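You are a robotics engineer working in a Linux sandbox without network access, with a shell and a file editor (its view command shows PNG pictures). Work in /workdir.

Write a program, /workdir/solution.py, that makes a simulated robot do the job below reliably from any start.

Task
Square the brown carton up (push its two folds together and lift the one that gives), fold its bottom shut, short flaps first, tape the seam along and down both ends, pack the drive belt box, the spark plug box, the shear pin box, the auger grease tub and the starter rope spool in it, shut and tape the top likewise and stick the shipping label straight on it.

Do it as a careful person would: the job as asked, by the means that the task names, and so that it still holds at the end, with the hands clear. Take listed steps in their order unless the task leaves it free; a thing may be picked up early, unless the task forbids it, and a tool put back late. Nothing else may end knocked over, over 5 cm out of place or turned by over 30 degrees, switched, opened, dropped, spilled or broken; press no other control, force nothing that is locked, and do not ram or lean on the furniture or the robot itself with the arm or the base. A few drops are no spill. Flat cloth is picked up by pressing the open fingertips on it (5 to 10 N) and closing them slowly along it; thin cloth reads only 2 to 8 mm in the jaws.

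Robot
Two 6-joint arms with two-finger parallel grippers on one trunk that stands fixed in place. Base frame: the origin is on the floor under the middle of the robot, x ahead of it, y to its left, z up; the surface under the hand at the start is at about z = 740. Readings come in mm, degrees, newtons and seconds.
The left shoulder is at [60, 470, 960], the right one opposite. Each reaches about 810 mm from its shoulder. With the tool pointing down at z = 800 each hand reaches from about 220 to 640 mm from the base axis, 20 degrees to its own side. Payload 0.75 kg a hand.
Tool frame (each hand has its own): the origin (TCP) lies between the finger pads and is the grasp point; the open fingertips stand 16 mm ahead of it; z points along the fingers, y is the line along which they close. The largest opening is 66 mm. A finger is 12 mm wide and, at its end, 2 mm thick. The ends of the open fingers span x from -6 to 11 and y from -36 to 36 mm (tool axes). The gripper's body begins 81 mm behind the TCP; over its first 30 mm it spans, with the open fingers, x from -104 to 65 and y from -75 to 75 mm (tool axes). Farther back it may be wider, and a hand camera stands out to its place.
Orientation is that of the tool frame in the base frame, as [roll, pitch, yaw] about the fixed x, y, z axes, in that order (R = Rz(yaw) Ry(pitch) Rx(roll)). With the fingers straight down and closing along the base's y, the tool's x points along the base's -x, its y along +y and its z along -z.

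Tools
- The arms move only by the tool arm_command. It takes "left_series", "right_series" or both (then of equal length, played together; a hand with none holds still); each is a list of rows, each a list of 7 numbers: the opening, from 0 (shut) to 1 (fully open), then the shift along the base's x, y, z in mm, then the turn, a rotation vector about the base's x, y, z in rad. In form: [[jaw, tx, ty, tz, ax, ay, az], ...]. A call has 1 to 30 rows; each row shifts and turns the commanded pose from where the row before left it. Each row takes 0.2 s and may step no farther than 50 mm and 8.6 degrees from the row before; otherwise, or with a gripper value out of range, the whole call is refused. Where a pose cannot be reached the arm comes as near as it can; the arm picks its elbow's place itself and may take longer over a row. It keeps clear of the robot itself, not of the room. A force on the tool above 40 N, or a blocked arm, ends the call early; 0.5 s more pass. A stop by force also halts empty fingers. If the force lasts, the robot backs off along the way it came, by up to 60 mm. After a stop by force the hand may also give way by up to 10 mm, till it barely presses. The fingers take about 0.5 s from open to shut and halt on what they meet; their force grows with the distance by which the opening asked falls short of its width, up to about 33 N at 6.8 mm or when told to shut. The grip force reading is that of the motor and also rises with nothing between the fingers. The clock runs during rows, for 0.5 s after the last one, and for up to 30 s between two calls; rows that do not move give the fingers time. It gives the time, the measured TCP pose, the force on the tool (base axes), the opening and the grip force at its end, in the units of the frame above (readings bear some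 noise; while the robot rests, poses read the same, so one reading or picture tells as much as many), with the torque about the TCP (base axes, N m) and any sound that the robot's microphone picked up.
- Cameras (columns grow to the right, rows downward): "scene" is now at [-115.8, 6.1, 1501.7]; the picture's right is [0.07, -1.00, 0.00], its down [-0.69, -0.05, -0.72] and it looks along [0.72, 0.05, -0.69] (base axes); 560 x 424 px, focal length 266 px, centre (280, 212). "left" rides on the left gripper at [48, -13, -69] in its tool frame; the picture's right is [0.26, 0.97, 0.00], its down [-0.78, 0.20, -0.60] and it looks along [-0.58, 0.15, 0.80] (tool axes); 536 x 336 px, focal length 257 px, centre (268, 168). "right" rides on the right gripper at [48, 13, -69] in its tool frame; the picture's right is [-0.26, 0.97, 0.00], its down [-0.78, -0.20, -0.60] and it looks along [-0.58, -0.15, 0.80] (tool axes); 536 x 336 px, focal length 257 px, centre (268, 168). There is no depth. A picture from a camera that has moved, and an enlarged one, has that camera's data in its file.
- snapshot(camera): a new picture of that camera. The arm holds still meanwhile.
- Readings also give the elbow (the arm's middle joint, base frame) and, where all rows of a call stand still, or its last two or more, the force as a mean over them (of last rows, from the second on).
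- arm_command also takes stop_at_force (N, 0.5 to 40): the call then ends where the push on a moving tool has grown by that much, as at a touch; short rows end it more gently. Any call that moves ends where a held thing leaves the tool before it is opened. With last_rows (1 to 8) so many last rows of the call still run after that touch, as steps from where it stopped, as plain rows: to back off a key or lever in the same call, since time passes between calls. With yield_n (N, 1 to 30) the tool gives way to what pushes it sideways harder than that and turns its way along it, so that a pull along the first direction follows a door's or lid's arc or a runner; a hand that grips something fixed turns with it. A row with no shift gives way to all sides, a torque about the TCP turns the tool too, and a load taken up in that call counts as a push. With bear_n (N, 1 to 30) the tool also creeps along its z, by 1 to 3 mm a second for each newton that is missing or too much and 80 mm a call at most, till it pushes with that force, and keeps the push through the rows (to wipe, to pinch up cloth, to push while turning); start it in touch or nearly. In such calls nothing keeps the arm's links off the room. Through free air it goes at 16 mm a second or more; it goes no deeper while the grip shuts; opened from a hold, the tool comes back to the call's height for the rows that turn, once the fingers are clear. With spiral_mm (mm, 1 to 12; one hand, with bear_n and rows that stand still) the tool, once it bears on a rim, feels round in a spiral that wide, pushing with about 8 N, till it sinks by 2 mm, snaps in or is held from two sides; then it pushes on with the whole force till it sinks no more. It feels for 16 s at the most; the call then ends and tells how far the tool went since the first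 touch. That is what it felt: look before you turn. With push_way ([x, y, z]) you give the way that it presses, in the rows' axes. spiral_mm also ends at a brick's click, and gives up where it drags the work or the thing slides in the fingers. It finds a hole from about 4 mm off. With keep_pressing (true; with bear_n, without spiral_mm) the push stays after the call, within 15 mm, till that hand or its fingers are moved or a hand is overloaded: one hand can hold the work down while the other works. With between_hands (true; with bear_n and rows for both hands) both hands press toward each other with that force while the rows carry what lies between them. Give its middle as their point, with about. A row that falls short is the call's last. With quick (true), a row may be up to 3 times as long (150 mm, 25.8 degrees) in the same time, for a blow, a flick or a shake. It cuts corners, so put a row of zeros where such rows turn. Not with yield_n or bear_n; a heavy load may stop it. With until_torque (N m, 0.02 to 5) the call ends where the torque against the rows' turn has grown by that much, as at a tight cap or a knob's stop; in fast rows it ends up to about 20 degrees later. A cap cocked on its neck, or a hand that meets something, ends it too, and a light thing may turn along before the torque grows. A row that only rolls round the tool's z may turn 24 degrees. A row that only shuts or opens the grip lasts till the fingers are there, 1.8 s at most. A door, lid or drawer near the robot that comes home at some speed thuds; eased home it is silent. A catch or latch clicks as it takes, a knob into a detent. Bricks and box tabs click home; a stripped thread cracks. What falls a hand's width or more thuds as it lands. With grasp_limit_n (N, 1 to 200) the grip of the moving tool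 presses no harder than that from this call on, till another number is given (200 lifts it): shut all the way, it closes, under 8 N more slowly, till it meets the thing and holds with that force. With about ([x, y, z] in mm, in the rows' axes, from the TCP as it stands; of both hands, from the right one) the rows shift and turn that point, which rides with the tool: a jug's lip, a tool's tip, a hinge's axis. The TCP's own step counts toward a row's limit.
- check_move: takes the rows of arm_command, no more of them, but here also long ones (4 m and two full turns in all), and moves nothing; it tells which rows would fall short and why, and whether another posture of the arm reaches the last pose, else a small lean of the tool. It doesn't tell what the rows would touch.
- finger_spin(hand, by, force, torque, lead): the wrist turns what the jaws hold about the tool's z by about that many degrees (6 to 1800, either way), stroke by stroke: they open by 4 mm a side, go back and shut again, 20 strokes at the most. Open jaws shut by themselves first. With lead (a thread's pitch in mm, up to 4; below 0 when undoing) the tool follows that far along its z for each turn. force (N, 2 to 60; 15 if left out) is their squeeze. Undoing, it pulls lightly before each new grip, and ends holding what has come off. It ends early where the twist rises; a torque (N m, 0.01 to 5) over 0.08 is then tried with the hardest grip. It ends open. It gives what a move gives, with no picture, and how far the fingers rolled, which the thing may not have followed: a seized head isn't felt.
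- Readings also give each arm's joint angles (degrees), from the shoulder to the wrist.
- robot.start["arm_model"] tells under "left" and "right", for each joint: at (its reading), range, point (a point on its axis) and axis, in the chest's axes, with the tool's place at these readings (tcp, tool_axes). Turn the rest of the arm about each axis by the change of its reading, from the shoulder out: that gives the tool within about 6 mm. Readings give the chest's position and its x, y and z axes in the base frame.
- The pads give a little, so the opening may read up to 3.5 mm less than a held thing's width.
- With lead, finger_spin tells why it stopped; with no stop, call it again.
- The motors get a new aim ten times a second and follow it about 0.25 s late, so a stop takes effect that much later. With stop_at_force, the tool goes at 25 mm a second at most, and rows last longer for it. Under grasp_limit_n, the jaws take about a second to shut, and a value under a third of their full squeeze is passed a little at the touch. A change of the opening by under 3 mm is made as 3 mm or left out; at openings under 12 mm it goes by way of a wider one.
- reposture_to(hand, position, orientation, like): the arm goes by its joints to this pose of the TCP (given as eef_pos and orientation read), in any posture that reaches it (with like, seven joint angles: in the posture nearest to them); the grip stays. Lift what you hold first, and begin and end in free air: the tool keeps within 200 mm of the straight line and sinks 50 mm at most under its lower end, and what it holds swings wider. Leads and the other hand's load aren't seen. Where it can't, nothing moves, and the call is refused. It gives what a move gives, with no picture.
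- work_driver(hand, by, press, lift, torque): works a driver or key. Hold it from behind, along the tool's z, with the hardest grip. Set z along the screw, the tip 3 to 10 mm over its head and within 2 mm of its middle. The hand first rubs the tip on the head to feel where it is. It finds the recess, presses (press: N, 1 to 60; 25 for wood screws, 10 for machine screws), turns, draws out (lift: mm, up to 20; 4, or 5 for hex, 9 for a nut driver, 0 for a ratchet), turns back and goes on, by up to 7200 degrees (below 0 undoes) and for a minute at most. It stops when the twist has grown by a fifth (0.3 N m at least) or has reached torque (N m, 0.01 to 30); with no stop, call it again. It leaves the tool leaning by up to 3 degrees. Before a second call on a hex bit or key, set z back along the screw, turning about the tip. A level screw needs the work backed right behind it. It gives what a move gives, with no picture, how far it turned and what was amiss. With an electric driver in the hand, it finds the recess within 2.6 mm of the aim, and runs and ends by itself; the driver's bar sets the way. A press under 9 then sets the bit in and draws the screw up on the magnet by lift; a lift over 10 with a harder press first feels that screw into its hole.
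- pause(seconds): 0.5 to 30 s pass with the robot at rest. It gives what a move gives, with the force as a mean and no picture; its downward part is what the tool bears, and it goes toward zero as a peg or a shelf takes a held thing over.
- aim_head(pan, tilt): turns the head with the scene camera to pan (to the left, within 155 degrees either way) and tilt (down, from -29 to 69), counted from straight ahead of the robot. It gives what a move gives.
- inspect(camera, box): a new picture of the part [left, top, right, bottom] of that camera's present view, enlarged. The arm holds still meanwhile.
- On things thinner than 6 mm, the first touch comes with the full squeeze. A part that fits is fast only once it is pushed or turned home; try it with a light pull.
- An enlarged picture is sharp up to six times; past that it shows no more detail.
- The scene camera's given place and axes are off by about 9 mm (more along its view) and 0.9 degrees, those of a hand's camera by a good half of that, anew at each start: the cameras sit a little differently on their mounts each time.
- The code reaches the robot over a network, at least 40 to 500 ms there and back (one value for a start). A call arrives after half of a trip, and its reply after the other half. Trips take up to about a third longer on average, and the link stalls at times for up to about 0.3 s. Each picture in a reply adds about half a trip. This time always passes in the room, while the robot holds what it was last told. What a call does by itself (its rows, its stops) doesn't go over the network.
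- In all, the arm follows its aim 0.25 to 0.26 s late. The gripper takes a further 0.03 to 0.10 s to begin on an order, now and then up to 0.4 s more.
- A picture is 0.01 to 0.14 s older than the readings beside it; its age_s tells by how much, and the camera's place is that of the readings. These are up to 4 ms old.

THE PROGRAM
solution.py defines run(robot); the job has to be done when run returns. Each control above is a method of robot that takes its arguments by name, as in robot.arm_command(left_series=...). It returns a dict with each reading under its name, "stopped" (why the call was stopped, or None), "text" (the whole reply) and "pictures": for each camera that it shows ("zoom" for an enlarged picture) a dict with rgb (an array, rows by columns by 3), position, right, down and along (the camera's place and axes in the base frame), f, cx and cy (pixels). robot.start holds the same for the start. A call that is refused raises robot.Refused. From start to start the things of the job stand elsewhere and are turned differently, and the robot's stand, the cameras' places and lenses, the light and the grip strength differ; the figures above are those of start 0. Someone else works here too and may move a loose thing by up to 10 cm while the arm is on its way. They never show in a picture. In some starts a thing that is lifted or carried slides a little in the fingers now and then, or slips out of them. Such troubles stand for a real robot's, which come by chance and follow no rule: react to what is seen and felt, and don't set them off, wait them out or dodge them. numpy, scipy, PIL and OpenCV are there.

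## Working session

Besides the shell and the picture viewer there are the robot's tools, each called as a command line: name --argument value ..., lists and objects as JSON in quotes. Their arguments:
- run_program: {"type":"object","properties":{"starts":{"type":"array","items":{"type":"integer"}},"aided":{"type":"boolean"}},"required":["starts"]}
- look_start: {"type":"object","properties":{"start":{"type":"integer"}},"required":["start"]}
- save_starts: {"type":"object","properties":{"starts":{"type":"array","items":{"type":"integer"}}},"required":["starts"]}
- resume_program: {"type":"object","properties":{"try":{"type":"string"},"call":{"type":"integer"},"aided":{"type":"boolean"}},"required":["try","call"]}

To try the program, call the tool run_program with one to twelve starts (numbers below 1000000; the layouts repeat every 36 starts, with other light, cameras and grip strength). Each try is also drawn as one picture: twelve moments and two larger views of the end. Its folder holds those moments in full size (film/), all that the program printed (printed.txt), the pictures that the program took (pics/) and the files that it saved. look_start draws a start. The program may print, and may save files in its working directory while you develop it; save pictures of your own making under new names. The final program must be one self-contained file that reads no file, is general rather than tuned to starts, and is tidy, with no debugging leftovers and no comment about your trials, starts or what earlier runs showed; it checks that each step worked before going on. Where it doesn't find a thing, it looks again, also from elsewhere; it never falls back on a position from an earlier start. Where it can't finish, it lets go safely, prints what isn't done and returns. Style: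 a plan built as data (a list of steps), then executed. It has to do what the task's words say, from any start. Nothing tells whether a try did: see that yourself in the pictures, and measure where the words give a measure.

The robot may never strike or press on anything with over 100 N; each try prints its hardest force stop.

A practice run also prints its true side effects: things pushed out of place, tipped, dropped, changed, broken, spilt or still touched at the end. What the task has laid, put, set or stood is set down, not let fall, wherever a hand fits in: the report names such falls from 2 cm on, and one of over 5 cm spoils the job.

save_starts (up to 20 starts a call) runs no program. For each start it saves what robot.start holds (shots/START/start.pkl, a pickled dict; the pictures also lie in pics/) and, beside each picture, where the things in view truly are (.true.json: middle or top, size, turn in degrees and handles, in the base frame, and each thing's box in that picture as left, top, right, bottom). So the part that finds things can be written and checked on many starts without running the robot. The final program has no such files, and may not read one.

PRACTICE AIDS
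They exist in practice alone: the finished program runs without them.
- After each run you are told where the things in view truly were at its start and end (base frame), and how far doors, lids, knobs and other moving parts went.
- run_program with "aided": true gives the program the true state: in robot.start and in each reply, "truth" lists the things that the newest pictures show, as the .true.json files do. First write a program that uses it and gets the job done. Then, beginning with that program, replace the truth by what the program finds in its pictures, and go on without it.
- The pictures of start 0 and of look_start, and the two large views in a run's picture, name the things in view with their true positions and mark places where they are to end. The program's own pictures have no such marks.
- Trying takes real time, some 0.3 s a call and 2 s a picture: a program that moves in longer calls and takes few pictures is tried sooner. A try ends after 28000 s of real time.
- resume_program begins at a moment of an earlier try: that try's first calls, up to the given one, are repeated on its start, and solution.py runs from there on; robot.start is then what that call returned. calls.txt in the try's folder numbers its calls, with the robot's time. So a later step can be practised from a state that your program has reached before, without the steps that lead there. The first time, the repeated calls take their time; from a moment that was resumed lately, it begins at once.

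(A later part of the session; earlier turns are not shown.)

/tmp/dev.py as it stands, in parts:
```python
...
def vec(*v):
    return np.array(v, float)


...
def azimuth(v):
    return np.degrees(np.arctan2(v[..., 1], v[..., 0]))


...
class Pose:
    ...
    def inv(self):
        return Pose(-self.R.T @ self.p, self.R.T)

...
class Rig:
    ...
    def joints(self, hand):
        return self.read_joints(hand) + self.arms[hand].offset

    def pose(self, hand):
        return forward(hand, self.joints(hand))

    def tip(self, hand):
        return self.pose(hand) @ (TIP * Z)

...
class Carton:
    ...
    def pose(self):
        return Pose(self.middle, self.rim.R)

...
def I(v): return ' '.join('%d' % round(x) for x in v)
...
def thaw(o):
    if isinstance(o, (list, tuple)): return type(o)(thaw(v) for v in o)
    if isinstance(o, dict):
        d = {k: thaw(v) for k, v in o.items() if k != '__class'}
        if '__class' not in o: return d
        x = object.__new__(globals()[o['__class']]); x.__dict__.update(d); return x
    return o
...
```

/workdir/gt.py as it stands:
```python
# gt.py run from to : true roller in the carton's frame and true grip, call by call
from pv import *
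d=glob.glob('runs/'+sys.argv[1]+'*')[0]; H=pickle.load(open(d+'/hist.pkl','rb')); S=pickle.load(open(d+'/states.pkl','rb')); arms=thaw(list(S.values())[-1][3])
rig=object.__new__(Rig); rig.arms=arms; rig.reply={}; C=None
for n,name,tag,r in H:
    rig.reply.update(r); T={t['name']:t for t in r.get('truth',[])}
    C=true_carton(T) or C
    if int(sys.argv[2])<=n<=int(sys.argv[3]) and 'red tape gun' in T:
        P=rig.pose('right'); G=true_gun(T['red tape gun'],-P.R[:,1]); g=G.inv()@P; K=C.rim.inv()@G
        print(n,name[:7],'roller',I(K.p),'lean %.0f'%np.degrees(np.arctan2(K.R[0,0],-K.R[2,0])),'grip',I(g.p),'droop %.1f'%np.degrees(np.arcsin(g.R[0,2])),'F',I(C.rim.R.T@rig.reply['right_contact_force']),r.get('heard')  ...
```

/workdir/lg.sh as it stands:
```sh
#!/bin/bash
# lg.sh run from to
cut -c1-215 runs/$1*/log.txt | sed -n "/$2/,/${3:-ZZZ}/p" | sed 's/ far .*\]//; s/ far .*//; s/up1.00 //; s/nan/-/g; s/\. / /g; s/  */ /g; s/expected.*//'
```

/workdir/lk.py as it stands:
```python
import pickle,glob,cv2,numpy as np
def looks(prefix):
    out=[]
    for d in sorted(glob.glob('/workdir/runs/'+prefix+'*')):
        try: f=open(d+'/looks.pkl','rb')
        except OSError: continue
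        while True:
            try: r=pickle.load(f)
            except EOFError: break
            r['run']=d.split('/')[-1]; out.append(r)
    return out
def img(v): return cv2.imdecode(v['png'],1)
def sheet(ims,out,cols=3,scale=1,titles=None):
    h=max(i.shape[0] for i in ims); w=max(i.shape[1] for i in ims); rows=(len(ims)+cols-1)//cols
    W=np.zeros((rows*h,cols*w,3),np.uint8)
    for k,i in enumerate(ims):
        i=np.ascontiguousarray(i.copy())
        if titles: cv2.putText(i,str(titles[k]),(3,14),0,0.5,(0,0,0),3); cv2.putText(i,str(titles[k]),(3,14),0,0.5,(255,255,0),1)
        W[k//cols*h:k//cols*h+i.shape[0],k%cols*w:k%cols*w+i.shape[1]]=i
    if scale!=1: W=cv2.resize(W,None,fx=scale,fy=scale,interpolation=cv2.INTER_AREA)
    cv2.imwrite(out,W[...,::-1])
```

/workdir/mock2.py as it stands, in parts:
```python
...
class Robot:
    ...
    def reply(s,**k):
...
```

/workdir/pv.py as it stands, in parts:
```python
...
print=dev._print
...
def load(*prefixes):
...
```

```bash
cd /workdir && ./lg.sh 084_start60 "== 12" "== 17" | head -90
```

```text
== 12 take the tape gun #188 t356 real 581
 find #189 0.2s q 0.96 tape gun 523 -439 769 11 err 1 2 0 1 
 #190 |r 323 -442 834 e 0 2 1 F 1 0 3 w50 || 348 94 917 m133 t87 fl [- 51 89 52.] 
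 check_place #191 0.1s Gun tape gun 523 -439 769 11 err 1 2 0 1 
 #192 |r 324 -444 753 e 0 0 0 F 0 0 2 w50 
 #193 |r 323 -444 752 e -1 0 -1 F 1 1 5 w22 
 #194 |r 393 -426 989 e 4 0 1 F 0 -1 -7 w22 
 #195 |r 354 -443 1024 e -3 1 0 F 5 2 -3 w22 
 find_gun_in_hand #196 0.1s [-204 33.5 -8.7] droop 52 roller err 2 1 2
== 13 tape the bottom from one end #196 t376 real 616
 #197 |l 314 131 993 e -2 2 -9 F -1 2 1 w66 || 348 94 917 m134 t87 fl [- 51 89 52.] 
 #198 |l 318 125 1004 e 2 -4 3 F 1 0 -3 w66 
 #199 |l 316 130 999 e -1 1 -2 F 3 -4 0 w66 
 check_place #200 0.2s Carton 
 #201 |l 318 125 930 e 1 -4 11 F -2 2 12 w65 || 348 94 917 m134 t87 fl [90 82 90 82.] 
 #202 |l 317 127 924 e -1 2 -6 F 4 -6 24 w65 || 347 95 918 m134 t87 fl [90 90 90 90.] 
 #203 |r 595 -140 1036 e 1 -3 2 F -8 -4 -5 w22 
 #204 |r 595 -135 1030 e 1 2 -4 F -3 -1 -4 w22 || 348 95 918 m134 t87 fl [90 90 90 90.] 
 #205 |r 596 -136 1037 e 2 0 3 F 1 1 -7 w22 || 348 95 917 m134 t87 fl [90 90 90 90.] 
 #206 |r 594 -137 1031 e 0 0 -3 F 12 2 -2 w22 
 find_gun_in_hand #207 0.1s [-205.5 33.5 -9 ] droop 53 roller err 2 3 0
 #208 |r 595 -136 1038 e 0 1 3 F -9 -2 -7 w22 || 348 95 917 m134 t87 fl [- 90 90 90.] 
 #209 |r 580 -123 958 e -2 0 -3 F 1 0 -3 w22 
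 #210 |r 568 -107 964 e -3 5 3 F 14 -2 -6 w22 rip
 #211 |r 565 -103 1003 e -6 9 2 F 4 -3 -8 w23 rip
 #212 |r 563 -102 1049 e 1 0 4 F 2 1 -7 w23 
 #213 |r 525 -62 1087 e 0 1 1 F 0 0 -7 w23 
 #214 |r 518 -55 1063 e -3 3 -13 F 5 2 6 w22 rip
 #215 |r 471 -6 1089 e -3 3 -7 F -5 -5 -4 w22 rip, rip
 #216 |r 431 39 1101 e -2 4 -7 F -5 -8 0 w22 rip, rip, rip
 #217 |r 450 17 1135 e 0 0 -1 F -8 -6 -10 w22 
 #218 |r 506 -43 1145 e 1 -2 -1 F -9 -6 -10 w22 snap
 #219 |r 356 -443 1023 e -1 1 -1 F 5 0 -2 w22 
 #220 |l 318 131 993 e 1 2 -8 F 2 0 -3 w66 || 345 99 917 m133 t87 fl [- 90 90 90.] 
 #221 |l 356 444 1027 e 0 0 2 F 2 0 -2 w66 || 345 99 917 m133 t87 fl [- 90 90 90.] 
 find_carton #222 0.9s q 0.63 344 100 916 m133 t88 fl [90 82 90 86.] | 
 tape_lies #223 0.0s True
== 14 slide the carton into reach to finish taping its bottom #223 t420 real 723
 #224 |l 323 257 899 e -3 1 -2 F 0 1 2 w66 || 344 99 917 m133 t87 fl [90 90 - 90.] 
 #225 |l 325 255 901 e -1 -1 -1 F 0 0 -5 w66 
 check_place #226 0.1s Carton 
 #227 |l 326 229 854 e 1 2 2 F -3 2 2 w66 
 #228 |l 325 226 851 e 0 -1 -1 F 1 1 2 w66 
 #229 |l 336 25 853 e 0 0 1 F -3 4 2 w66 || 393 -72 917 m153 t87 fl [90 90 - 90.] 
 #230 |l 316 77 899 e 0 0 -2 F 3 -4 -4 w66 
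 #231 |l 357 443 1029 e 1 -1 5 F 1 -1 -2 w66 || 393 -72 917 m153 t87 fl [90 90 90 -] 
 find_carton #232 0.8s q 0.66 393 -72 916 m153 t88 fl [90 85 90 86.] | 
== 15 tape the bottom to the other end #232 t441 real 762
 #233 |l 439 1 991 e -1 0 -2 F -4 3 -1 w0 || 393 -72 917 m153 t87 fl [90 90 90 90.] 
 check_place #234 0.2s Carton 
 #235 |l 445 -38 926 e 0 -1 5 F 1 0 9 w0 || 393 -72 917 m153 t87 fl [90 90 90 90.] 
 #236 |l 444 -39 925 e -1 -1 -1 F 5 -4 30 w0 
 #237 |r 479 -89 1180 e 3 3 1 F -7 -5 -10 w22 
 #238 |r 476 -93 1177 e 0 -1 -3 F 8 6 3 w22 
 find_gun_in_hand #239 0.1s [-206.2 33.5 -9.4] droop 56 roller err 4 3 -1
 #240 |r 476 -92 1183 e 0 0 4 F -7 -5 -11 w22 || 393 -72 917 m153 t87 fl [- 90 90 90.] 
 #241 |r 476 -93 1124 e 0 0 -4 F 8 6 2 w22 
 #242 |r 471 -90 1124 e -1 0 1 F 0 -2 11 w22 rip
 #243 |r 398 -52 1127 e -1 0 2 F 6 5 8 w22 rip, rip, rip
 #244 |r 317 -10 1123 e -1 0 0 F -2 -2 7 w22 rip, rip
 #245 |r 238 34 1105 e 1 3 -4 F 0 -6 0 w22 rip, rip
 #246 |r 231 38 1130 e 1 2 2 F 0 -7 -8 w22 
 #247 |r 166 67 1102 e -1 -1 1 F 1 -8 -8 w22 
 #248 |r 150 77 1043 e 1 -1 -3 F 0 0 -2 w22 
 #249 |r 176 67 1049 e 14 -4 4 F -7 12 -3 w23 rip
 #250 |r 177 66 1028 e 16 -5 1 F -8 4 -2 w24 rip
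 #251 |r 178 66 1010 e 16 -5 0 F -8 4 -1 w24 
 #252 |r 162 73 1029 e 1 1 2 F -1 0 -7 w24 
 #253 |r 194 53 1095 e -1 0 1 F -2 1 -6 w24 
 #254 |r 223 41 1155 e 0 2 0 F 1 1 -7 w23 snap
 #255 |r 270 15 1198 e 1 0 -1 F -2 -8 -11 w23 
 #256 |r 357 -444 1026 e 1 0 1 F 5 0 -2 w23 
 #257 |l 439 4 986 e 0 3 -8 F 5 -4 -1 w0 
 #258 |l 357 444 1025 e 0 0 1 F 5 0 2 w0 || 393 -72 917 m153 t87 fl [- 90 90 90.] 
 find_carton #259 0.9s q 0.59 393 -72 916 m153 t88 fl [90 84 90 86.] | 
 tape_lies #260 0.0s True
== 16 put the tape gun back #260 t496 real 891
 #261 |r 405 -423 989 e 3 0 0 F -3 -1 -5 w23 || 393 -72 917 m153 t87 fl [- 90 90 -] 
 #262 |r 335 -441 820 e 0 0 2 F 1 1 1 w22 
 #263 |r 322 -444 751 e -1 0 -2 F 0 -2 8 w22 
 #264 |r 322 -444 751 e 0 0 0 F 0 0 0 w50 
 #265 |r 324 -444 861 e 1 0 -2 F 0 -1 -4 w50 
 #266 |r 357 -443 1026 e 0 1 2 F 1 1 -2 w50 || 393 -72 917 m153 t87 fl [90 90 90 -] 
 find #267 0.4s q 0.96 tape gun 526 -425 769 15 err 1 -1 0 0 
== 17 turn the carton over #267 t519 real 923
```

```bash
cd /workdir && python3 gt.py 084_start36 183 207; python3 gt.py 084_start36 221 232; echo; python3 gt.py 084_start60 194 260 | grep -v snaps | grep -v inspect
```

```text
183 arm_com roller -544 213 -148 lean -90 grip -194 29 -1 droop 0.2 F -3 -1 7 
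184 arm_com roller -547 178 -44 lean -29 grip -201 27 -3 droop 42.0 F 0 0 -7 
185 arm_com roller -274 460 -24 lean 29 grip -206 38 -7 droop 42.4 F -3 -4 -2 
186 inspect roller -274 460 -24 lean 29 grip -206 38 -7 droop 42.4 F -3 -4 -2 
187 arm_com roller -273 459 -25 lean 30 grip -206 38 -6 droop 42.5 F -3 -3 -2 
188 arm_com roller -273 460 -25 lean 30 grip -206 38 -7 droop 42.5 F -2 -4 -2 
189 arm_com roller -273 460 -25 lean 30 grip -206 38 -7 droop 42.5 F -3 -3 -3 
190 inspect roller -273 460 -25 lean 30 grip -206 38 -7 droop 42.5 F -3 -3 -3 
191 arm_com roller -272 459 -25 lean 30 grip -206 38 -7 droop 42.5 F -2 -3 -3 
192 arm_com roller -273 459 -25 lean 30 grip -206 38 -6 droop 42.5 F -1 -3 -3 
193 arm_com roller -170 -1 15 lean 49 grip -208 39 -4 droop 42.4 F 5 9 -5 
194 inspect roller -170 -2 16 lean 49 grip -208 39 -3 droop 42.4 F 5 9 -5 
195 arm_com roller -169 4 15 lean 49 grip -211 39 -4 droop 42.5 F 6 10 -5 
196 arm_com roller -137 6 -32 lean 57 grip -211 38 -4 droop 43.2 F -2 -2 -2 
197 arm_com roller -126 14 -53 lean 51 grip -211 39 -3 droop 40.7 F -13 -9 -4 rip
198 arm_com roller -126 21 -22 lean 48 grip -212 39 -2 droop 38.5 F -5 -2 -8 
199 arm_com roller -135 18 8 lean 43 grip -211 40 -2 droop 37.8 F -1 0 -8 
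200 arm_com roller -100 -2 24 lean 33 grip -212 40 -5 droop 44.7 F 0 0 -7 
201 arm_com roller -77 -4 15 lean 38 grip -211 38 -6 droop 46.4 F -2 -2 5 snap, rip
202 arm_com roller -35 -7 14 lean 27 grip -210 39 -7 droop 47.7 F -1 1 -3 rip, rip, rip
203 arm_com roller 5 -9 13 lean 21 grip -210 38 -7 droop 47.2 F -2 9 0 rip, rip
204 arm_com roller -22 -14 49 lean 21 grip -210 40 -6 droop 48.0 F 0 10 -10 
205 arm_com roller -66 -15 78 lean 34 grip -218 40 -7 droop 49.4 F 2 11 -10 snap
206 arm_com roller -289 433 -59 lean 20 grip -217 38 -10 droop 54.7 F -4 -5 -3 
207 arm_com roller -294 432 -59 lean 21 grip -217 38 -10 droop 54.7 F -3 -5 -3 
221 arm_com roller -161 -34 10 lean 49 grip -220 39 -7 droop 54.3 F 5 10 -5 
222 inspect roller -162 -36 9 lean 49 grip -220 39 -7 droop 54.8 F 5 10 -5 
223 arm_com roller -168 -4 18 lean 49 grip -220 39 -7 droop 54.5 F 6 10 -7 
224 arm_com roller -135 2 -32 lean 57 grip -220 38 -7 droop 54.4 F -3 -2 -2 
225 arm_com roller -126 0 -53 lean 50 grip -221 40 -7 droop 54.4 F -13 -10 -4 rip
226 arm_com roller -126 1 -21 lean 49 grip -221 40 -7 droop 54.3 F -6 1 -8 rip
227 arm_com roller -131 -3 14 lean 44 grip -221 40 -7 droop 54.5 F -3 -8 -4 
228 arm_com roller -106 -2 20 lean 30 grip -220 41 -8 droop 55.1 F -1 -2 -5 
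229 arm_com roller -80 -10 14 lean 36 grip -220 39 -8 droop 57.4 F -2 -7 5 rip
230 arm_com roller -35 -13 14 lean 27 grip -220 39 -9 droop 57.6 F -1 6 1 rip, rip, rip
231 arm_com roller 7 -10 14 lean 21 grip -219 39 -9 droop 57.2 F -2 10 -3 rip, rip
232 arm_com roller 4 -12 14 lean 21 grip -219 38 -9 droop 57.7 F -2 8 -2 

194 arm_com roller -500 224 -65 lean -21 grip -204 32 -7 droop 51.4 F -1 0 -7 
195 arm_com roller -291 440 -43 lean 22 grip -206 34 -9 droop 51.6 F -3 -5 -3 
197 arm_com roller -290 441 -44 lean 22 grip -206 34 -9 droop 51.6 F -2 -3 -4 
198 arm_com roller -290 441 -44 lean 22 grip -206 35 -9 droop 51.6 F -3 -3 -3 
199 arm_com roller -290 441 -44 lean 22 grip -206 35 -9 droop 51.6 F -2 -3 -4 
201 arm_com roller -289 441 -44 lean 22 grip -205 35 -9 droop 51.6 F -2 -3 -3 
202 arm_com roller -289 440 -47 lean 23 grip -205 34 -9 droop 51.7 F -2 -4 -4 
203 arm_com roller -174 0 16 lean 49 grip -205 34 -8 droop 51.8 F 3 8 -5 
204 arm_com roller -168 -5 14 lean 50 grip -205 34 -8 droop 51.8 F 2 3 -4 
205 arm_com roller -172 -4 17 lean 49 grip -205 34 -7 droop 51.8 F 0 -1 -7 
206 arm_com roller -167 -1 17 lean 51 grip -205 34 -8 droop 51.6 F -6 -10 -2 
208 arm_com roller -170 2 21 lean 50 grip -205 34 -8 droop 51.6 F 5 8 -7 
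209 arm_com roller -140 6 -38 lean 57 grip -205 34 -7 droop 51.3 F 0 -1 -3 
210 arm_com roller -126 5 -44 lean 53 grip -205 35 -8 droop 51.0 F -10 -9 -6 rip
211 arm_com roller -126 5 -14 lean 49 grip -205 35 -8 droop 51.0 F -5 -1 -8 rip
212 arm_com roller -134 1 14 lean 43 grip -206 36 -8 droop 51.0 F -1 -2 -7 
213 arm_com roller -111 2 20 lean 30 grip -205 35 -8 droop 50.8 F -1 0 -7 
214 arm_com roller -78 -1 15 lean 38 grip -207 33 -8 droop 52.7 F -2 -5 6 rip
215 arm_com roller -41 -1 14 lean 27 grip -207 33 -8 droop 52.9 F 0 7 -5 rip, rip
216 arm_com roller 2 -5 14 lean 20 grip -207 32 -8 droop 53.0 F -2 9 -1 rip, rip, rip
217 arm_com roller -26 -4 47 lean 20 grip -208 34 -8 droop 53.2 F 1 10 -10 
218 arm_com roller -70 -5 87 lean 35 grip -208 34 -8 droop 53.6 F 2 10 -10 snap
219 arm_com roller -291 434 -50 lean 22 grip -208 34 -9 droop 54.1 F -3 -4 -2 
220 arm_com roller -298 432 -48 lean 22 grip -208 34 -9 droop 53.4 F -3 -4 -3 
221 arm_com roller -300 434 -50 lean 22 grip -208 34 -9 droop 53.8 F -2 -3 -3 
224 arm_com roller -300 434 -50 lean 22 grip -208 34 -9 droop 53.8 F -1 -2 -4 
225 arm_com roller -300 434 -50 lean 22 grip -208 34 -9 droop 53.8 F -2 -3 -3 
227 arm_com roller -300 434 -50 lean 22 grip -208 34 -9 droop 53.7 F -3 -3 -4 
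228 arm_com roller -300 434 -50 lean 22 grip -208 34 -9 droop 53.7 F 0 -1 -4 
229 arm_com roller -14 378 -51 lean 28 grip -208 34 -9 droop 54.3 F -3 -1 -3 
230 arm_com roller -14 378 -50 lean 28 grip -207 34 -9 droop 54.3 F -2 -2 -4 
231 arm_com roller -14 378 -50 lean 28 grip -207 34 -9 droop 54.2 F -3 -1 -4 
233 arm_com roller -14 378 -50 lean 28 grip -208 34 -9 droop 54.2 F -1 -1 -5 
235 arm_com roller -12 379 -49 lean 28 grip -208 34 -9 droop 53.6 F -2 -1 -5 
236 arm_com roller -14 378 -50 lean 28 grip -208 34 -10 droop 54.4 F -1 -1 -4 
237 arm_com roller -48 -9 69 lean 0 grip -207 35 -8 droop 53.7 F 4 8 -10 
238 arm_com roller -48 -7 66 lean 0 grip -207 34 -7 droop 54.3 F -5 -9 3 
240 arm_com roller -51 0 72 lean -1 grip -207 35 -8 droop 54.4 F 4 7 -11 
241 arm_com roller -47 5 14 lean 1 grip -207 34 -8 droop 54.2 F -4 -9 1 
242 arm_com roller -41 5 14 lean 0 grip -207 34 -7 droop 53.7 F -1 2 11 rip
243 arm_com roller 22 5 14 lean -5 grip -207 35 -7 droop 53.7 F -3 -7 8 rip, rip, rip
244 arm_com roller 58 4 13 lean -21 grip -207 34 -7 droop 53.8 F 1 3 7 rip, rip
245 arm_com roller 96 4 14 lean -37 grip -207 35 -7 droop 53.4 F -2 6 0 rip, rip
246 arm_com roller 107 2 36 lean -36 grip -208 35 -7 droop 53.3 F -3 6 -8 
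247 arm_com roller 145 6 29 lean -48 grip -207 35 -7 droop 53.5 F -4 6 -8 
248 arm_com roller 138 6 -5 lean -58 grip -207 35 -6 droop 53.2 F 0 0 -2 
249 arm_com roller 126 0 -16 lean -52 grip -208 33 -7 droop 54.0 F 11 -7 -3 rip
250 arm_com roller 127 3 -39 lean -51 grip -208 34 -8 droop 53.7 F 8 0 -2 rip
251 arm_com roller 127 6 -58 lean -51 grip -209 34 -8 droop 52.8 F 9 0 -1 
252 arm_com roller 161 3 -54 lean -44 grip -209 34 -7 droop 52.8 F 1 0 -7 
253 arm_com roller 171 4 -10 lean -29 grip -209 34 -8 droop 53.1 F 2 0 -6 
254 arm_com roller 169 -1 42 lean -20 grip -210 34 -8 droop 54.3 F 0 -1 -7 snap
255 arm_com roller 135 -1 82 lean -15 grip -209 34 -8 droop 54.5 F -2 8 -11 
256 arm_com roller -13 362 -48 lean 29 grip -210 34 -11 droop 54.9 F -5 -2 -2 
257 arm_com roller -14 362 -48 lean 29 grip -209 33 -10 droop 54.9 F -3 -3 -2 
258 arm_com roller -14 362 -50 lean 28 grip -210 33 -10 droop 55.1 F -3 -2 -3 
```

```bash
cd /workdir && ./lg.sh 084_start53 "to label it" | head -60; cat > lt.py <<'E'
# lt.py run : true label against the tool, call by call
from pv import *
d=glob.glob('runs/'+sys.argv[1]+'*')[0]; H=pickle.load(open(d+'/hist.pkl','rb')); S=pickle.load(open(d+'/states.pkl','rb')); arms=thaw(list(S.values())[-1][3])
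rig=object.__new__(Rig); rig.arms=arms; rig.reply={}
for n,name,tag,r in H:
    rig.reply.update(r); T={t['name']:t for t in r.get('truth',[])}
    if tag in('take the label','lay the label on the carton'):
        P=rig.pose('right'); t=T.get('shipping label')
        print(n,name[:7],'tip',I(rig.tip('right')),'z az %.1f tilt %.1f'%(azimuth(P.R[:,2]),np.degrees(np.arcsin(-P.R[2,2]))),'xroll %.1f'%np.degrees(np.arcsin(P.R[2,0])),'x az %.1f'%azimuth(P.R[:,0]),'q',I(rig.joints('right')),t and ({k:v for k,v in t.items() if k in('centre','yaw','size')},I(P.inv()@vec(*t['centre']))))
E
python3 lt.py 084_start53; python3 lt.py 084_start60
```

```text
== 33 slide the carton into reach to label it #546 t1067 real 1835
 #547 |l 319 81 851 e 2 -1 2 F 0 0 2 w66 |r 458 -209 848 e 0 1 -1 F -5 -1 2 w66 || 392 -67 843 m152 t91 fl [- 90 90 90.] 
 #548 |l 317 81 848 e 0 -1 -1 F 1 0 3 w66 
 check_place #549 0.1s Carton 
 #550 |l 326 53 798 e 1 0 -1 F -1 2 2 w66 |r 449 -182 799 e 0 -1 0 F -5 -2 1 w66 || 392 -67 843 m152 t91 fl [90 90 90 90.] 
 #551 |l 349 128 800 e -2 0 1 F -3 1 2 w66 |r 366 -91 798 e 1 -3 -1 F 5 1 -3 w66 || 358 14 843 m129 t91 fl [90 90 90 90.] 
 #552 |l 363 183 849 e 1 1 0 F 4 -2 -4 w66 |r 354 -140 849 e -1 2 0 F 3 4 -3 w66 || 357 14 843 m128 t91 fl [90 90 90 90.] 
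 #553 |r 357 -442 1025 e 0 2 1 F 1 0 -4 w66 |l 359 444 1025 e 2 0 1 F 0 -1 -3 w66 || 357 14 843 m128 t91 fl [90 - - -] 
 find_carton #554 1.0s q 0.61 353 18 844 m128 t92 fl [90 78 90 68.] | 
== 34 take the label #554 t1086 real 1863
 find #555 0.2s q 1.01 label 651 -325 815 8 err -2 2 0 0 
 #556 |r 564 -331 864 e -3 -3 -1 F 1 1 1 w24 || 358 14 843 m128 t91 fl [- 90 90 90.] 
 #557 |r 567 -326 865 e 0 2 0 F -4 -1 1 w24 
 check_place #558 0.1s Feeder label 651 -325 815 8 err -2 2 0 0 
 #559 |r 574 -328 819 e 2 0 1 F -3 -1 4 w24 
 #560 |r 571 -328 817 e 0 0 -1 F 2 1 0 w24 
 #561 |r 609 -332 815 e -1 -1 0 F -4 -2 2 w24 
 #562 |r 613 -330 825 e 4 3 10 F -12 -2 15 w1 
 #563 |r 607 -332 830 e 0 -1 0 F 6 2 -1 w0 
 #564 |r 588 -328 916 e -4 2 -9 F 0 -1 -3 w0 
 label_waits #565 0.0s False
== 35 lay the label on the carton #565 t1103 real 1887
 #566 |r 486 -434 1022 e 0 -2 -2 F 4 2 1 w0 || 358 14 843 m128 t91 fl [- - 90 -] 
 #568 |r 348 -20 937 e 5 -1 -8 F -4 -4 0 w0 || 358 14 843 m128 t91 fl [- 90 90 90.] 
 #569 |r 343 -18 944 e -1 1 -1 F 0 0 -3 w0 
 check_place #570 0.2s Carton 
 #571 |r 355 -33 860 e 0 1 6 F -1 -2 6 w0 || 358 14 843 m129 t91 fl [90 90 90 90.] 
 #572 |r 356 -34 854 e 1 0 -5 F -4 -2 1 w12 
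 #573 |r 371 -58 859 e -2 -1 0 F 2 2 -3 w12 
 #574 |r 394 -80 904 e 2 0 0 F 0 -1 -3 w12 
 #575 |r 534 -428 1162 e -1 1 0 F 5 1 -1 w12 || 358 14 843 m128 t91 fl [90 - - -] 
 #577 |r 356 -446 1020 e 0 -2 -5 F -4 -1 -4 w12 
 find_carton #578 0.7s q 0.64 354 18 844 m129 t92 fl [90 80 90 67.] | 
 find_label #579 0.1s 2 30 3 -6 true {'name': 'shipping label', 'centre': [333.0, -2.0, 845.0], 'size': [76.0, 114.0, 0.0], 'yaw': 32.0, 'tilt': 0, 'foot_top_z': [845.0, 845.0]}
== 36 press the label on #579 t1132 real 1938
 #580 |r 327 1 897 e -3 0 -1 F -4 -7 -2 w44 || 358 14 843 m129 t91 fl [90 90 90 90.] 
 check_place #581 0.2s Carton 
 #582 |r 329 -1 850 e -1 -3 -5 F 0 2 2 w44 
 #583 |r 330 0 845 e 0 -1 -2 F 1 3 15 w44 
 #584 |r 332 4 861 e 2 3 6 F 0 1 -2 w44 
 #585 |r 318 20 854 e 1 0 -1 F -4 -8 0 w44 || 358 14 843 m129 t91 fl [90 90 90 90.] 
 #586 |r 317 19 845 e -1 -1 -2 F 2 4 18 w44 
 #587 |r 317 21 856 e -1 1 1 F 0 0 -2 w44 
 #588 |r 306 37 854 e 0 -1 -1 F -4 -8 -1 w44 
 #589 |r 305 37 845 e -1 -2 -2 F -4 -10 15 w44 || 358 15 843 m129 t91 fl [90 90 90 90.] 
 #590 |r 306 39 856 e -1 1 1 F 0 2 -2 w44 || 358 14 843 m129 t91 fl [90 90 90 90.] 
 #591 |r 342 -19 854 e 1 -1 -2 F 4 9 0 w44 || 358 14 843 m129 t91 fl [90 90 90 90.] 
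 #592 |r 341 -20 845 e 0 -3 -2 F -2 -5 14 w43 
 #593 |r 341 -16 857 e 0 2 2 F 0 0 -3 w44 
 #594 |r 353 -37 855 e 0 -1 0 F 6 7 -1 w44 
 #595 |r 352 -39 845 e 0 -3 -2 F -4 -6 14 w44 
 #596 |r 354 -36 855 e 1 0 -1 F 0 -1 -2 w44 
 #597 |r 352 -37 897 e -1 0 0 F 0 0 -3 w44 
 #598 |r 355 -444 1022 e -2 0 -2 F 4 1 2 w44 || 358 14 843 m128 t91 fl [90 - - -] 
 find_carton #599 0.6s q 0.65 354 18 844 m129 t92 fl [90 80 90 67.] | 
 find_label #600 0.1s 2 30 3 -6 true {'name': 'shipping label', 'centre': [333.0, -2.0, 845.0], 'size': [76.0, 114.0, 0.0], 'yaw': 32.0, 'tilt': 0, 'foot_top_z': [845.0, 845.0]}
PRINT ALL DONE
end #600 t1161 real 1983
555 inspect tip 357 -442 1025 z az 1.7 tilt 84.5 xroll -5.5 x az -174.6 q 6 -15 110 0 80 0 ({'centre': [653.0, -327.0, 815.0], 'size': [76.0, 114.0, 0.0], 'yaw': -82.0}, '-284 88 254')
556 arm_com tip 564 -331 864 z az -4.8 tilt 34.1 xroll -0.1 x az -94.8 q 25 22 118 -115 27 45 ({'centre': [653.0, -327.0, 815.0], 'size': [76.0, 114.0, 0.0], 'yaw': -82.0}, '-12 -9 117')
557 arm_com tip 567 -326 865 z az -3.6 tilt 34.0 xroll 0.3 x az -93.4 q 25 22 117 -116 26 45 ({'centre': [653.0, -327.0, 815.0], 'size': [76.0, 114.0, 0.0], 'yaw': -82.0}, '-5 -7 115')
558 inspect tip 567 -326 865 z az -3.6 tilt 34.0 xroll 0.3 x az -93.4 q 25 22 117 -116 26 45 ({'centre': [653.0, -327.0, 815.0], 'size': [76.0, 114.0, 0.0], 'yaw': -82.0}, '-5 -7 115')
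559 arm_com tip 574 -328 819 z az -4.2 tilt 34.1 xroll -0.2 x az -94.3 q 25 30 116 -126 30 57 ({'centre': [653.0, -327.0, 815.0], 'size': [76.0, 114.0, 0.0], 'yaw': -82.0}, '-7 -41 83')
560 arm_com tip 571 -328 817 z az -3.7 tilt 34.0 xroll -0.2 x az -93.8 q 25 30 117 -128 30 59 ({'centre': [653.0, -327.0, 815.0], 'size': [76.0, 114.0, 0.0], 'yaw': -82.0}, '-7 -44 84')
561 arm_com tip 609 -332 815 z az -4.2 tilt 34.0 xroll 0.1 x az -94.2 q 22 34 108 -124 26 53 ({'centre': [653.0, -327.0, 815.0], 'size': [76.0, 114.0, 0.0], 'yaw': -82.0}, '-9 -24 52')
562 arm_com tip 613 -330 825 z az -3.8 tilt 32.8 xroll 0.1 x az -93.7 q 22 34 108 -125 27 52 ({'centre': [657.0, -328.0, 824.0], 'size': [76.0, 114.0, 0.0], 'yaw': -86.0}, '-5 -23 54')
563 arm_com tip 607 -332 830 z az -4.2 tilt 33.8 xroll -0.2 x az -94.3 q 22 32 109 -122 26 50 ({'centre': [647.0, -333.0, 836.0], 'size': [76.0, 114.0, 0.0], 'yaw': -88.0}, '-2 -27 46')
564 arm_com tip 588 -328 916 z az -3.6 tilt 35.1 xroll -0.2 x az -93.8 q 24 18 111 -91 22 17 ({'centre': [620.0, -326.0, 884.0], 'size': [76.0, 114.0, 0.0], 'yaw': -87.0}, '-4 8 61')
565 snapsho tip 588 -328 916 z az -3.6 tilt 35.1 xroll -0.2 x az -93.8 q 24 18 111 -91 22 17 ({'centre': [620.0, -326.0, 884.0], 'size': [76.0, 114.0, 0.0], 'yaw': -88.0}, '-4 8 61')
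566 arm_com tip 486 -434 1022 z az 5.2 tilt 40.6 xroll -49.4 x az -174.2 q 5 -15 125 2 21 -2 ({'centre': [526.0, -434.0, 999.0], 'size': [76.0, 114.0, 0.0], 'yaw': -175.0}, '-8 -3 62')
567 repostu tip 536 -430 1157 z az 4.7 tilt 1.1 xroll -88.9 x az -175.3 q 5 -15 125 1 -19 -1 ({'centre': [583.0, -434.0, 1163.0], 'size': [76.0, 114.0, 0.0], 'yaw': 4.0}, '-7 -8 62')
568 arm_com tip 348 -20 937 z az 114.8 tilt 34.0 xroll 0.6 x az 25.2 q 38 29 88 -117 -65 -17 ({'centre': [332.0, 1.0, 904.0], 'size': [76.0, 114.0, 0.0], 'yaw': 32.0}, '-6 13 56')
569 arm_com tip 343 -18 944 z az 116.4 tilt 34.3 xroll -0.1 x az 26.3 q 39 28 87 -118 -66 -16 ({'centre': [325.0, 4.0, 913.0], 'size': [76.0, 114.0, 0.0], 'yaw': 33.0}, '-6 10 56')
570 inspect tip 343 -18 944 z az 116.4 tilt 34.3 xroll -0.1 x az 26.3 q 39 28 87 -118 -66 -16 ({'centre': [325.0, 4.0, 914.0], 'size': [76.0, 114.0, 0.0], 'yaw': 33.0}, '-6 10 56')
571 arm_com tip 355 -33 860 z az 115.7 tilt 33.7 xroll 0.6 x az 26.1 q 37 37 91 -113 -62 -30 ({'centre': [332.0, 1.0, 856.0], 'size': [76.0, 114.0, 0.0], 'yaw': 32.0}, '-6 -19 51')
572 arm_com tip 356 -34 854 z az 116.5 tilt 34.1 xroll -0.7 x az 26.0 q 36 38 90 -113 -63 -28 ({'centre': [334.0, -1.0, 851.0], 'size': [76.0, 114.0, 0.0], 'yaw': 32.0}, '-6 -19 50')
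573 arm_com tip 371 -58 859 z az 116.1 tilt 34.1 xroll -0.2 x az 26.0 q 33 37 91 -115 -65 -30 ({'centre': [333.0, -2.0, 845.0], 'size': [76.0, 114.0, 0.0], 'yaw': 32.0}, '-10 -26 79')
574 arm_com tip 394 -80 904 z az 115.8 tilt 33.7 xroll 0.3 x az 26.0 q 29 33 88 -119 -71 -26 ({'centre': [333.0, -2.0, 845.0], 'size': [76.0, 114.0, 0.0], 'yaw': 32.0}, '-21 -5 130')
575 arm_com tip 534 -428 1162 z az 5.5 tilt 0.1 xroll -89.9 x az -164.9 q 5 -15 125 -2 -20 2 ({'centre': [333.0, -2.0, 845.0], 'size': [76.0, 114.0, 0.0], 'yaw': 32.0}, '317 443 -143')
576 repostu tip 485 -432 1022 z az 5.1 tilt 39.8 xroll -50.2 x az -174.8 q 5 -15 125 0 19 0 ({'centre': [333.0, -2.0, 845.0], 'size': [76.0, 114.0, 0.0], 'yaw': 32.0}, '208 442 43')
577 arm_com tip 356 -446 1020 z az 3.9 tilt 85.5 xroll -4.5 x az -175.5 q 5 -15 110 0 80 0 ({'centre': [333.0, -2.0, 845.0], 'size': [76.0, 114.0, 0.0], 'yaw': 32.0}, '2 445 191')
578 inspect tip 356 -446 1020 z az 3.9 tilt 85.5 xroll -4.5 x az -175.5 q 5 -15 110 0 80 0 ({'centre': [333.0, -2.0, 845.0], 'size': [76.0, 114.0, 0.0], 'yaw': 32.0}, '2 445 191')
579 inspect tip 356 -446 1020 z az 3.9 tilt 85.5 xroll -4.5 x az -175.5 q 5 -15 110 0 80 0 ({'centre': [333.0, -2.0, 845.0], 'size': [76.0, 114.0, 0.0], 'yaw': 32.0}, '2 445 191')
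522 inspect tip 356 -444 1025 z az 4.7 tilt 84.7 xroll -5.3 x az -174.8 q 5 -15 110 0 80 0 ({'centre': [515.0, -275.0, 815.0], 'size': [76.0, 114.0, 0.0], 'yaw': -90.0}, '-153 154 241')
523 arm_com tip 428 -275 863 z az -0.6 tilt 27.0 xroll 0.7 x az -90.3 q 48 16 140 -117 49 64 ({'centre': [515.0, -275.0, 815.0], 'size': [76.0, 114.0, 0.0], 'yaw': -90.0}, '-1 3 115')
524 inspect tip 428 -275 863 z az -0.6 tilt 27.0 xroll 0.7 x az -90.3 q 48 16 140 -117 49 64 ({'centre': [515.0, -275.0, 815.0], 'size': [76.0, 114.0, 0.0], 'yaw': -90.0}, '-1 3 115')
525 arm_com tip 435 -273 819 z az 0.1 tilt 27.3 xroll -0.1 x az -89.9 q 47 25 138 -125 52 75 ({'centre': [515.0, -275.0, 815.0], 'size': [76.0, 114.0, 0.0], 'yaw': -90.0}, '2 -33 89')
526 arm_com tip 472 -273 814 z az -0.2 tilt 26.7 xroll 0.1 x az -90.1 q 42 29 132 -128 50 73 ({'centre': [515.0, -275.0, 815.0], 'size': [76.0, 114.0, 0.0], 'yaw': -90.0}, '2 -20 54')
527 arm_com tip 474 -273 815 z az -0.2 tilt 26.4 xroll -0.0 x az -90.2 q 42 29 132 -128 50 73 ({'centre': [515.0, -275.0, 818.0], 'size': [76.0, 114.0, 0.0], 'yaw': -90.0}, '2 -21 52')
528 arm_com tip 469 -275 829 z az 0.3 tilt 27.2 xroll -0.1 x az -89.7 q 42 25 133 -128 48 71 ({'centre': [510.0, -277.0, 826.0], 'size': [76.0, 114.0, 0.0], 'yaw': -90.0}, '2 -16 54')
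529 arm_com tip 457 -274 927 z az -0.3 tilt 27.0 xroll -0.0 x az -90.3 q 44 6 134 -107 41 46 ({'centre': [488.0, -276.0, 900.0], 'size': [76.0, 114.0, 0.0], 'yaw': -90.0}, '2 10 56')
530 snapsho tip 457 -274 927 z az -0.3 tilt 27.0 xroll -0.0 x az -90.3 q 44 6 134 -107 41 46 ({'centre': [488.0, -276.0, 900.0], 'size': [76.0, 114.0, 0.0], 'yaw': -90.0}, '2 10 56')
531 arm_com tip 381 -30 945 z az -28.1 tilt 27.1 xroll 0.0 x az -118.1 q 74 47 57 -61 94 19 ({'centre': [406.0, -46.0, 915.0], 'size': [76.0, 114.0, 0.0], 'yaw': -118.0}, '2 13 56')
532 inspect tip 381 -30 945 z az -28.1 tilt 27.1 xroll 0.0 x az -118.1 q 74 47 57 -61 94 19 ({'centre': [408.0, -47.0, 917.0], 'size': [76.0, 114.0, 0.0], 'yaw': -118.0}, '2 10 57')
533 arm_com tip 366 -24 856 z az -28.8 tilt 27.0 xroll -0.3 x az -118.9 q 76 56 58 -60 91 28 ({'centre': [402.0, -45.0, 853.0], 'size': [76.0, 114.0, 0.0], 'yaw': -119.0}, '1 -16 54')
534 arm_com tip 363 -23 857 z az -28.5 tilt 26.9 xroll 0.3 x az -118.3 q 76 56 59 -60 91 28 ({'centre': [401.0, -45.0, 850.0], 'size': [76.0, 114.0, 0.0], 'yaw': -119.0}, '1 -14 58')
535 arm_com tip 339 -9 857 z az -28.5 tilt 27.1 xroll -0.0 x az -118.5 q 79 58 54 -59 94 28 ({'centre': [400.0, -44.0, 845.0], 'size': [76.0, 114.0, 0.0], 'yaw': -119.0}, '2 -21 84')
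536 arm_com tip 312 6 907 z az -28.3 tilt 27.3 xroll -0.2 x az -118.4 q 82 56 48 -58 100 22 ({'centre': [400.0, -44.0, 845.0], 'size': [76.0, 114.0, 0.0], 'yaw': -119.0}, '2 8 134')
537 arm_com tip 356 -444 1024 z az -0.3 tilt 85.1 xroll -4.9 x az -174.9 q 5 -15 110 0 80 0 ({'centre': [400.0, -44.0, 845.0], 'size': [76.0, 114.0, 0.0], 'yaw': -119.0}, '-65 396 198')
538 inspect tip 356 -444 1024 z az -0.3 tilt 85.1 xroll -4.9 x az -174.9 q 5 -15 110 0 80 0 ({'centre': [400.0, -44.0, 845.0], 'size': [76.0, 114.0, 0.0], 'yaw': -119.0}, '-65 396 198')
539 inspect tip 356 -444 1024 z az -0.3 tilt 85.1 xroll -4.9 x az -174.9 q 5 -15 110 0 80 0 ({'centre': [400.0, -44.0, 845.0], 'size': [76.0, 114.0, 0.0], 'yaw': -119.0}, '-65 396 198')
```

```bash
cd /workdir && for r in 082_start12 082_start22 082_start30 082_start5 083_start12 079_start3 080_start22 081_start12; do echo $r; python3 lt.py $r 2>/dev/null | grep arm_com | cut -c1-200 | sed "s/'size.*'yaw'//; s/'centre'://" | head -12; done 2>&1 | head -90
```

```text
082_start12
082_start22
507 arm_com tip 431 -274 865 z az -0.2 tilt 20.3 xroll 0.2 x az -90.2 q 49 20 141 -123 58 72 ({ [515.0, -275.0, 815.0], : -90.0}, '0 18 112')
510 arm_com tip 434 -276 819 z az 0.5 tilt 19.9 xroll 0.2 x az -89.5 q 48 31 139 -129 63 81 ({ [515.0, -275.0, 815.0], : -90.0}, '0 -24 93')
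511 arm_com tip 473 -275 815 z az -0.2 tilt 20.0 xroll -0.1 x az -90.2 q 43 33 133 -132 60 79 ({ [515.0, -275.0, 815.0], : -90.0}, '0 -15 55')
512 arm_com tip 474 -275 817 z az -0.3 tilt 19.5 xroll 0.0 x az -90.3 q 43 33 133 -132 60 79 ({ [515.0, -275.0, 818.0], : -90.0}, '0 -15 54')
513 arm_com tip 469 -274 829 z az 0.1 tilt 20.3 xroll -0.0 x az -89.9 q 43 29 134 -131 58 77 ({ [510.0, -275.0, 825.0], : -90.0}, '1 -10 56')
514 arm_com tip 454 -275 923 z az 0.1 tilt 20.3 xroll -0.2 x az -89.9 q 45 9 137 -118 49 59 ({ [487.0, -276.0, 900.0], : -90.0}, '1 10 55')
517 arm_com tip 272 -137 1010 z az 75.9 tilt 47.5 xroll 31.3 x az 124.3 q 47 -16 124 32 37 91 ({ [276.0, -115.0, 977.0], : 124.0}, '-3 -5 55')
518 arm_com tip 387 -10 948 z az 64.8 tilt 19.9 xroll -0.1 x az -25.3 q 49 18 116 146 27 116 ({ [400.0, 17.0, 922.0], : -25.0}, '1 15 53')
519 arm_com tip 384 -12 941 z az 65.2 tilt 20.4 xroll 0.4 x az -24.6 q 49 18 116 145 28 115 ({ [398.0, 16.0, 917.0], : -25.0}, '1 11 54')
520 arm_com tip 386 -11 949 z az 65.1 tilt 19.6 xroll -0.3 x az -25.0 q 49 18 116 145 28 116 ({ [400.0, 18.0, 926.0], : -25.0}, '1 11 54')
521 arm_com tip 385 -11 941 z az 64.9 tilt 20.5 xroll -0.0 x az -25.1 q 49 18 116 146 27 115 ({ [398.0, 16.0, 917.0], : -25.0}, '0 12 53')
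523 arm_com tip 378 -29 856 z az 64.7 tilt 19.9 xroll 0.3 x az -25.2 q 48 30 121 157 43 102 ({ [395.0, 7.0, 853.0], : -25.0}, '0 -11 54')
082_start30
082_start5
572 arm_com tip 350 -346 865 z az -9.6 tilt 27.0 xroll 0.3 x az -99.4 q 57 7 156 -104 58 71 ({ [436.0, -360.0, 815.0], : -99.0}, '-1 5 117')
575 arm_com tip 358 -349 816 z az -8.8 tilt 26.9 xroll 0.5 x az -98.5 q 54 23 154 -116 62 87 ({ [436.0, -360.0, 815.0], : -99.0}, '0 -35 87')
576 arm_com tip 356 -348 817 z az -9.0 tilt 27.7 xroll 0.2 x az -98.9 q 55 22 154 -114 61 86 ({ [436.0, -360.0, 815.0], : -99.0}, '0 -36 89')
577 arm_com tip 394 -356 816 z az -8.8 tilt 26.7 xroll -0.5 x az -99.0 q 45 24 151 -124 60 85 ({ [436.0, -360.0, 815.0], : -99.0}, '-2 -18 54')
578 arm_com tip 396 -355 818 z az -8.9 tilt 25.8 xroll -0.1 x az -99.0 q 45 24 151 -124 61 85 ({ [437.0, -360.0, 821.0], : -99.0}, '-2 -20 52')
579 arm_com tip 393 -351 826 z az -8.9 tilt 27.9 xroll -0.5 x az -99.1 q 46 20 151 -121 57 81 ({ [433.0, -356.0, 824.0], : -99.0}, '-2 -17 53')
580 arm_com tip 373 -348 923 z az -9.0 tilt 27.4 xroll 0.2 x az -98.9 q 51 -8 152 -97 51 49 ({ [404.0, -352.0, 896.0], : -99.0}, '-1 10 56')
583 arm_com tip 383 -31 946 z az -28.8 tilt 26.6 xroll -0.1 x az -118.8 q 74 48 56 -61 95 19 ({ [409.0, -45.0, 918.0], : -119.0}, '0 12 55')
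585 arm_com tip 367 -22 856 z az -28.9 tilt 27.0 xroll -0.1 x az -119.0 q 76 57 57 -60 91 28 ({ [402.0, -40.0, 854.0], : -119.0}, '-1 -16 52')
586 arm_com tip 365 -21 859 z az -29.2 tilt 27.1 xroll 0.2 x az -119.0 q 76 57 56 -59 92 27 ({ [401.0, -40.0, 852.0], : -119.0}, '-1 -12 55')
587 arm_com tip 340 -6 859 z az -29.0 tilt 27.0 xroll 0.2 x az -118.9 q 79 59 52 -59 95 26 ({ [400.0, -39.0, 846.0], : -119.0}, '0 -19 83')
588 arm_com tip 314 7 903 z az -28.7 tilt 27.1 xroll -0.1 x az -118.7 q 81 57 47 -58 101 22 ({ [400.0, -39.0, 846.0], : -119.0}, '-1 6 129')
083_start12
079_start3
080_start22
081_start12
```

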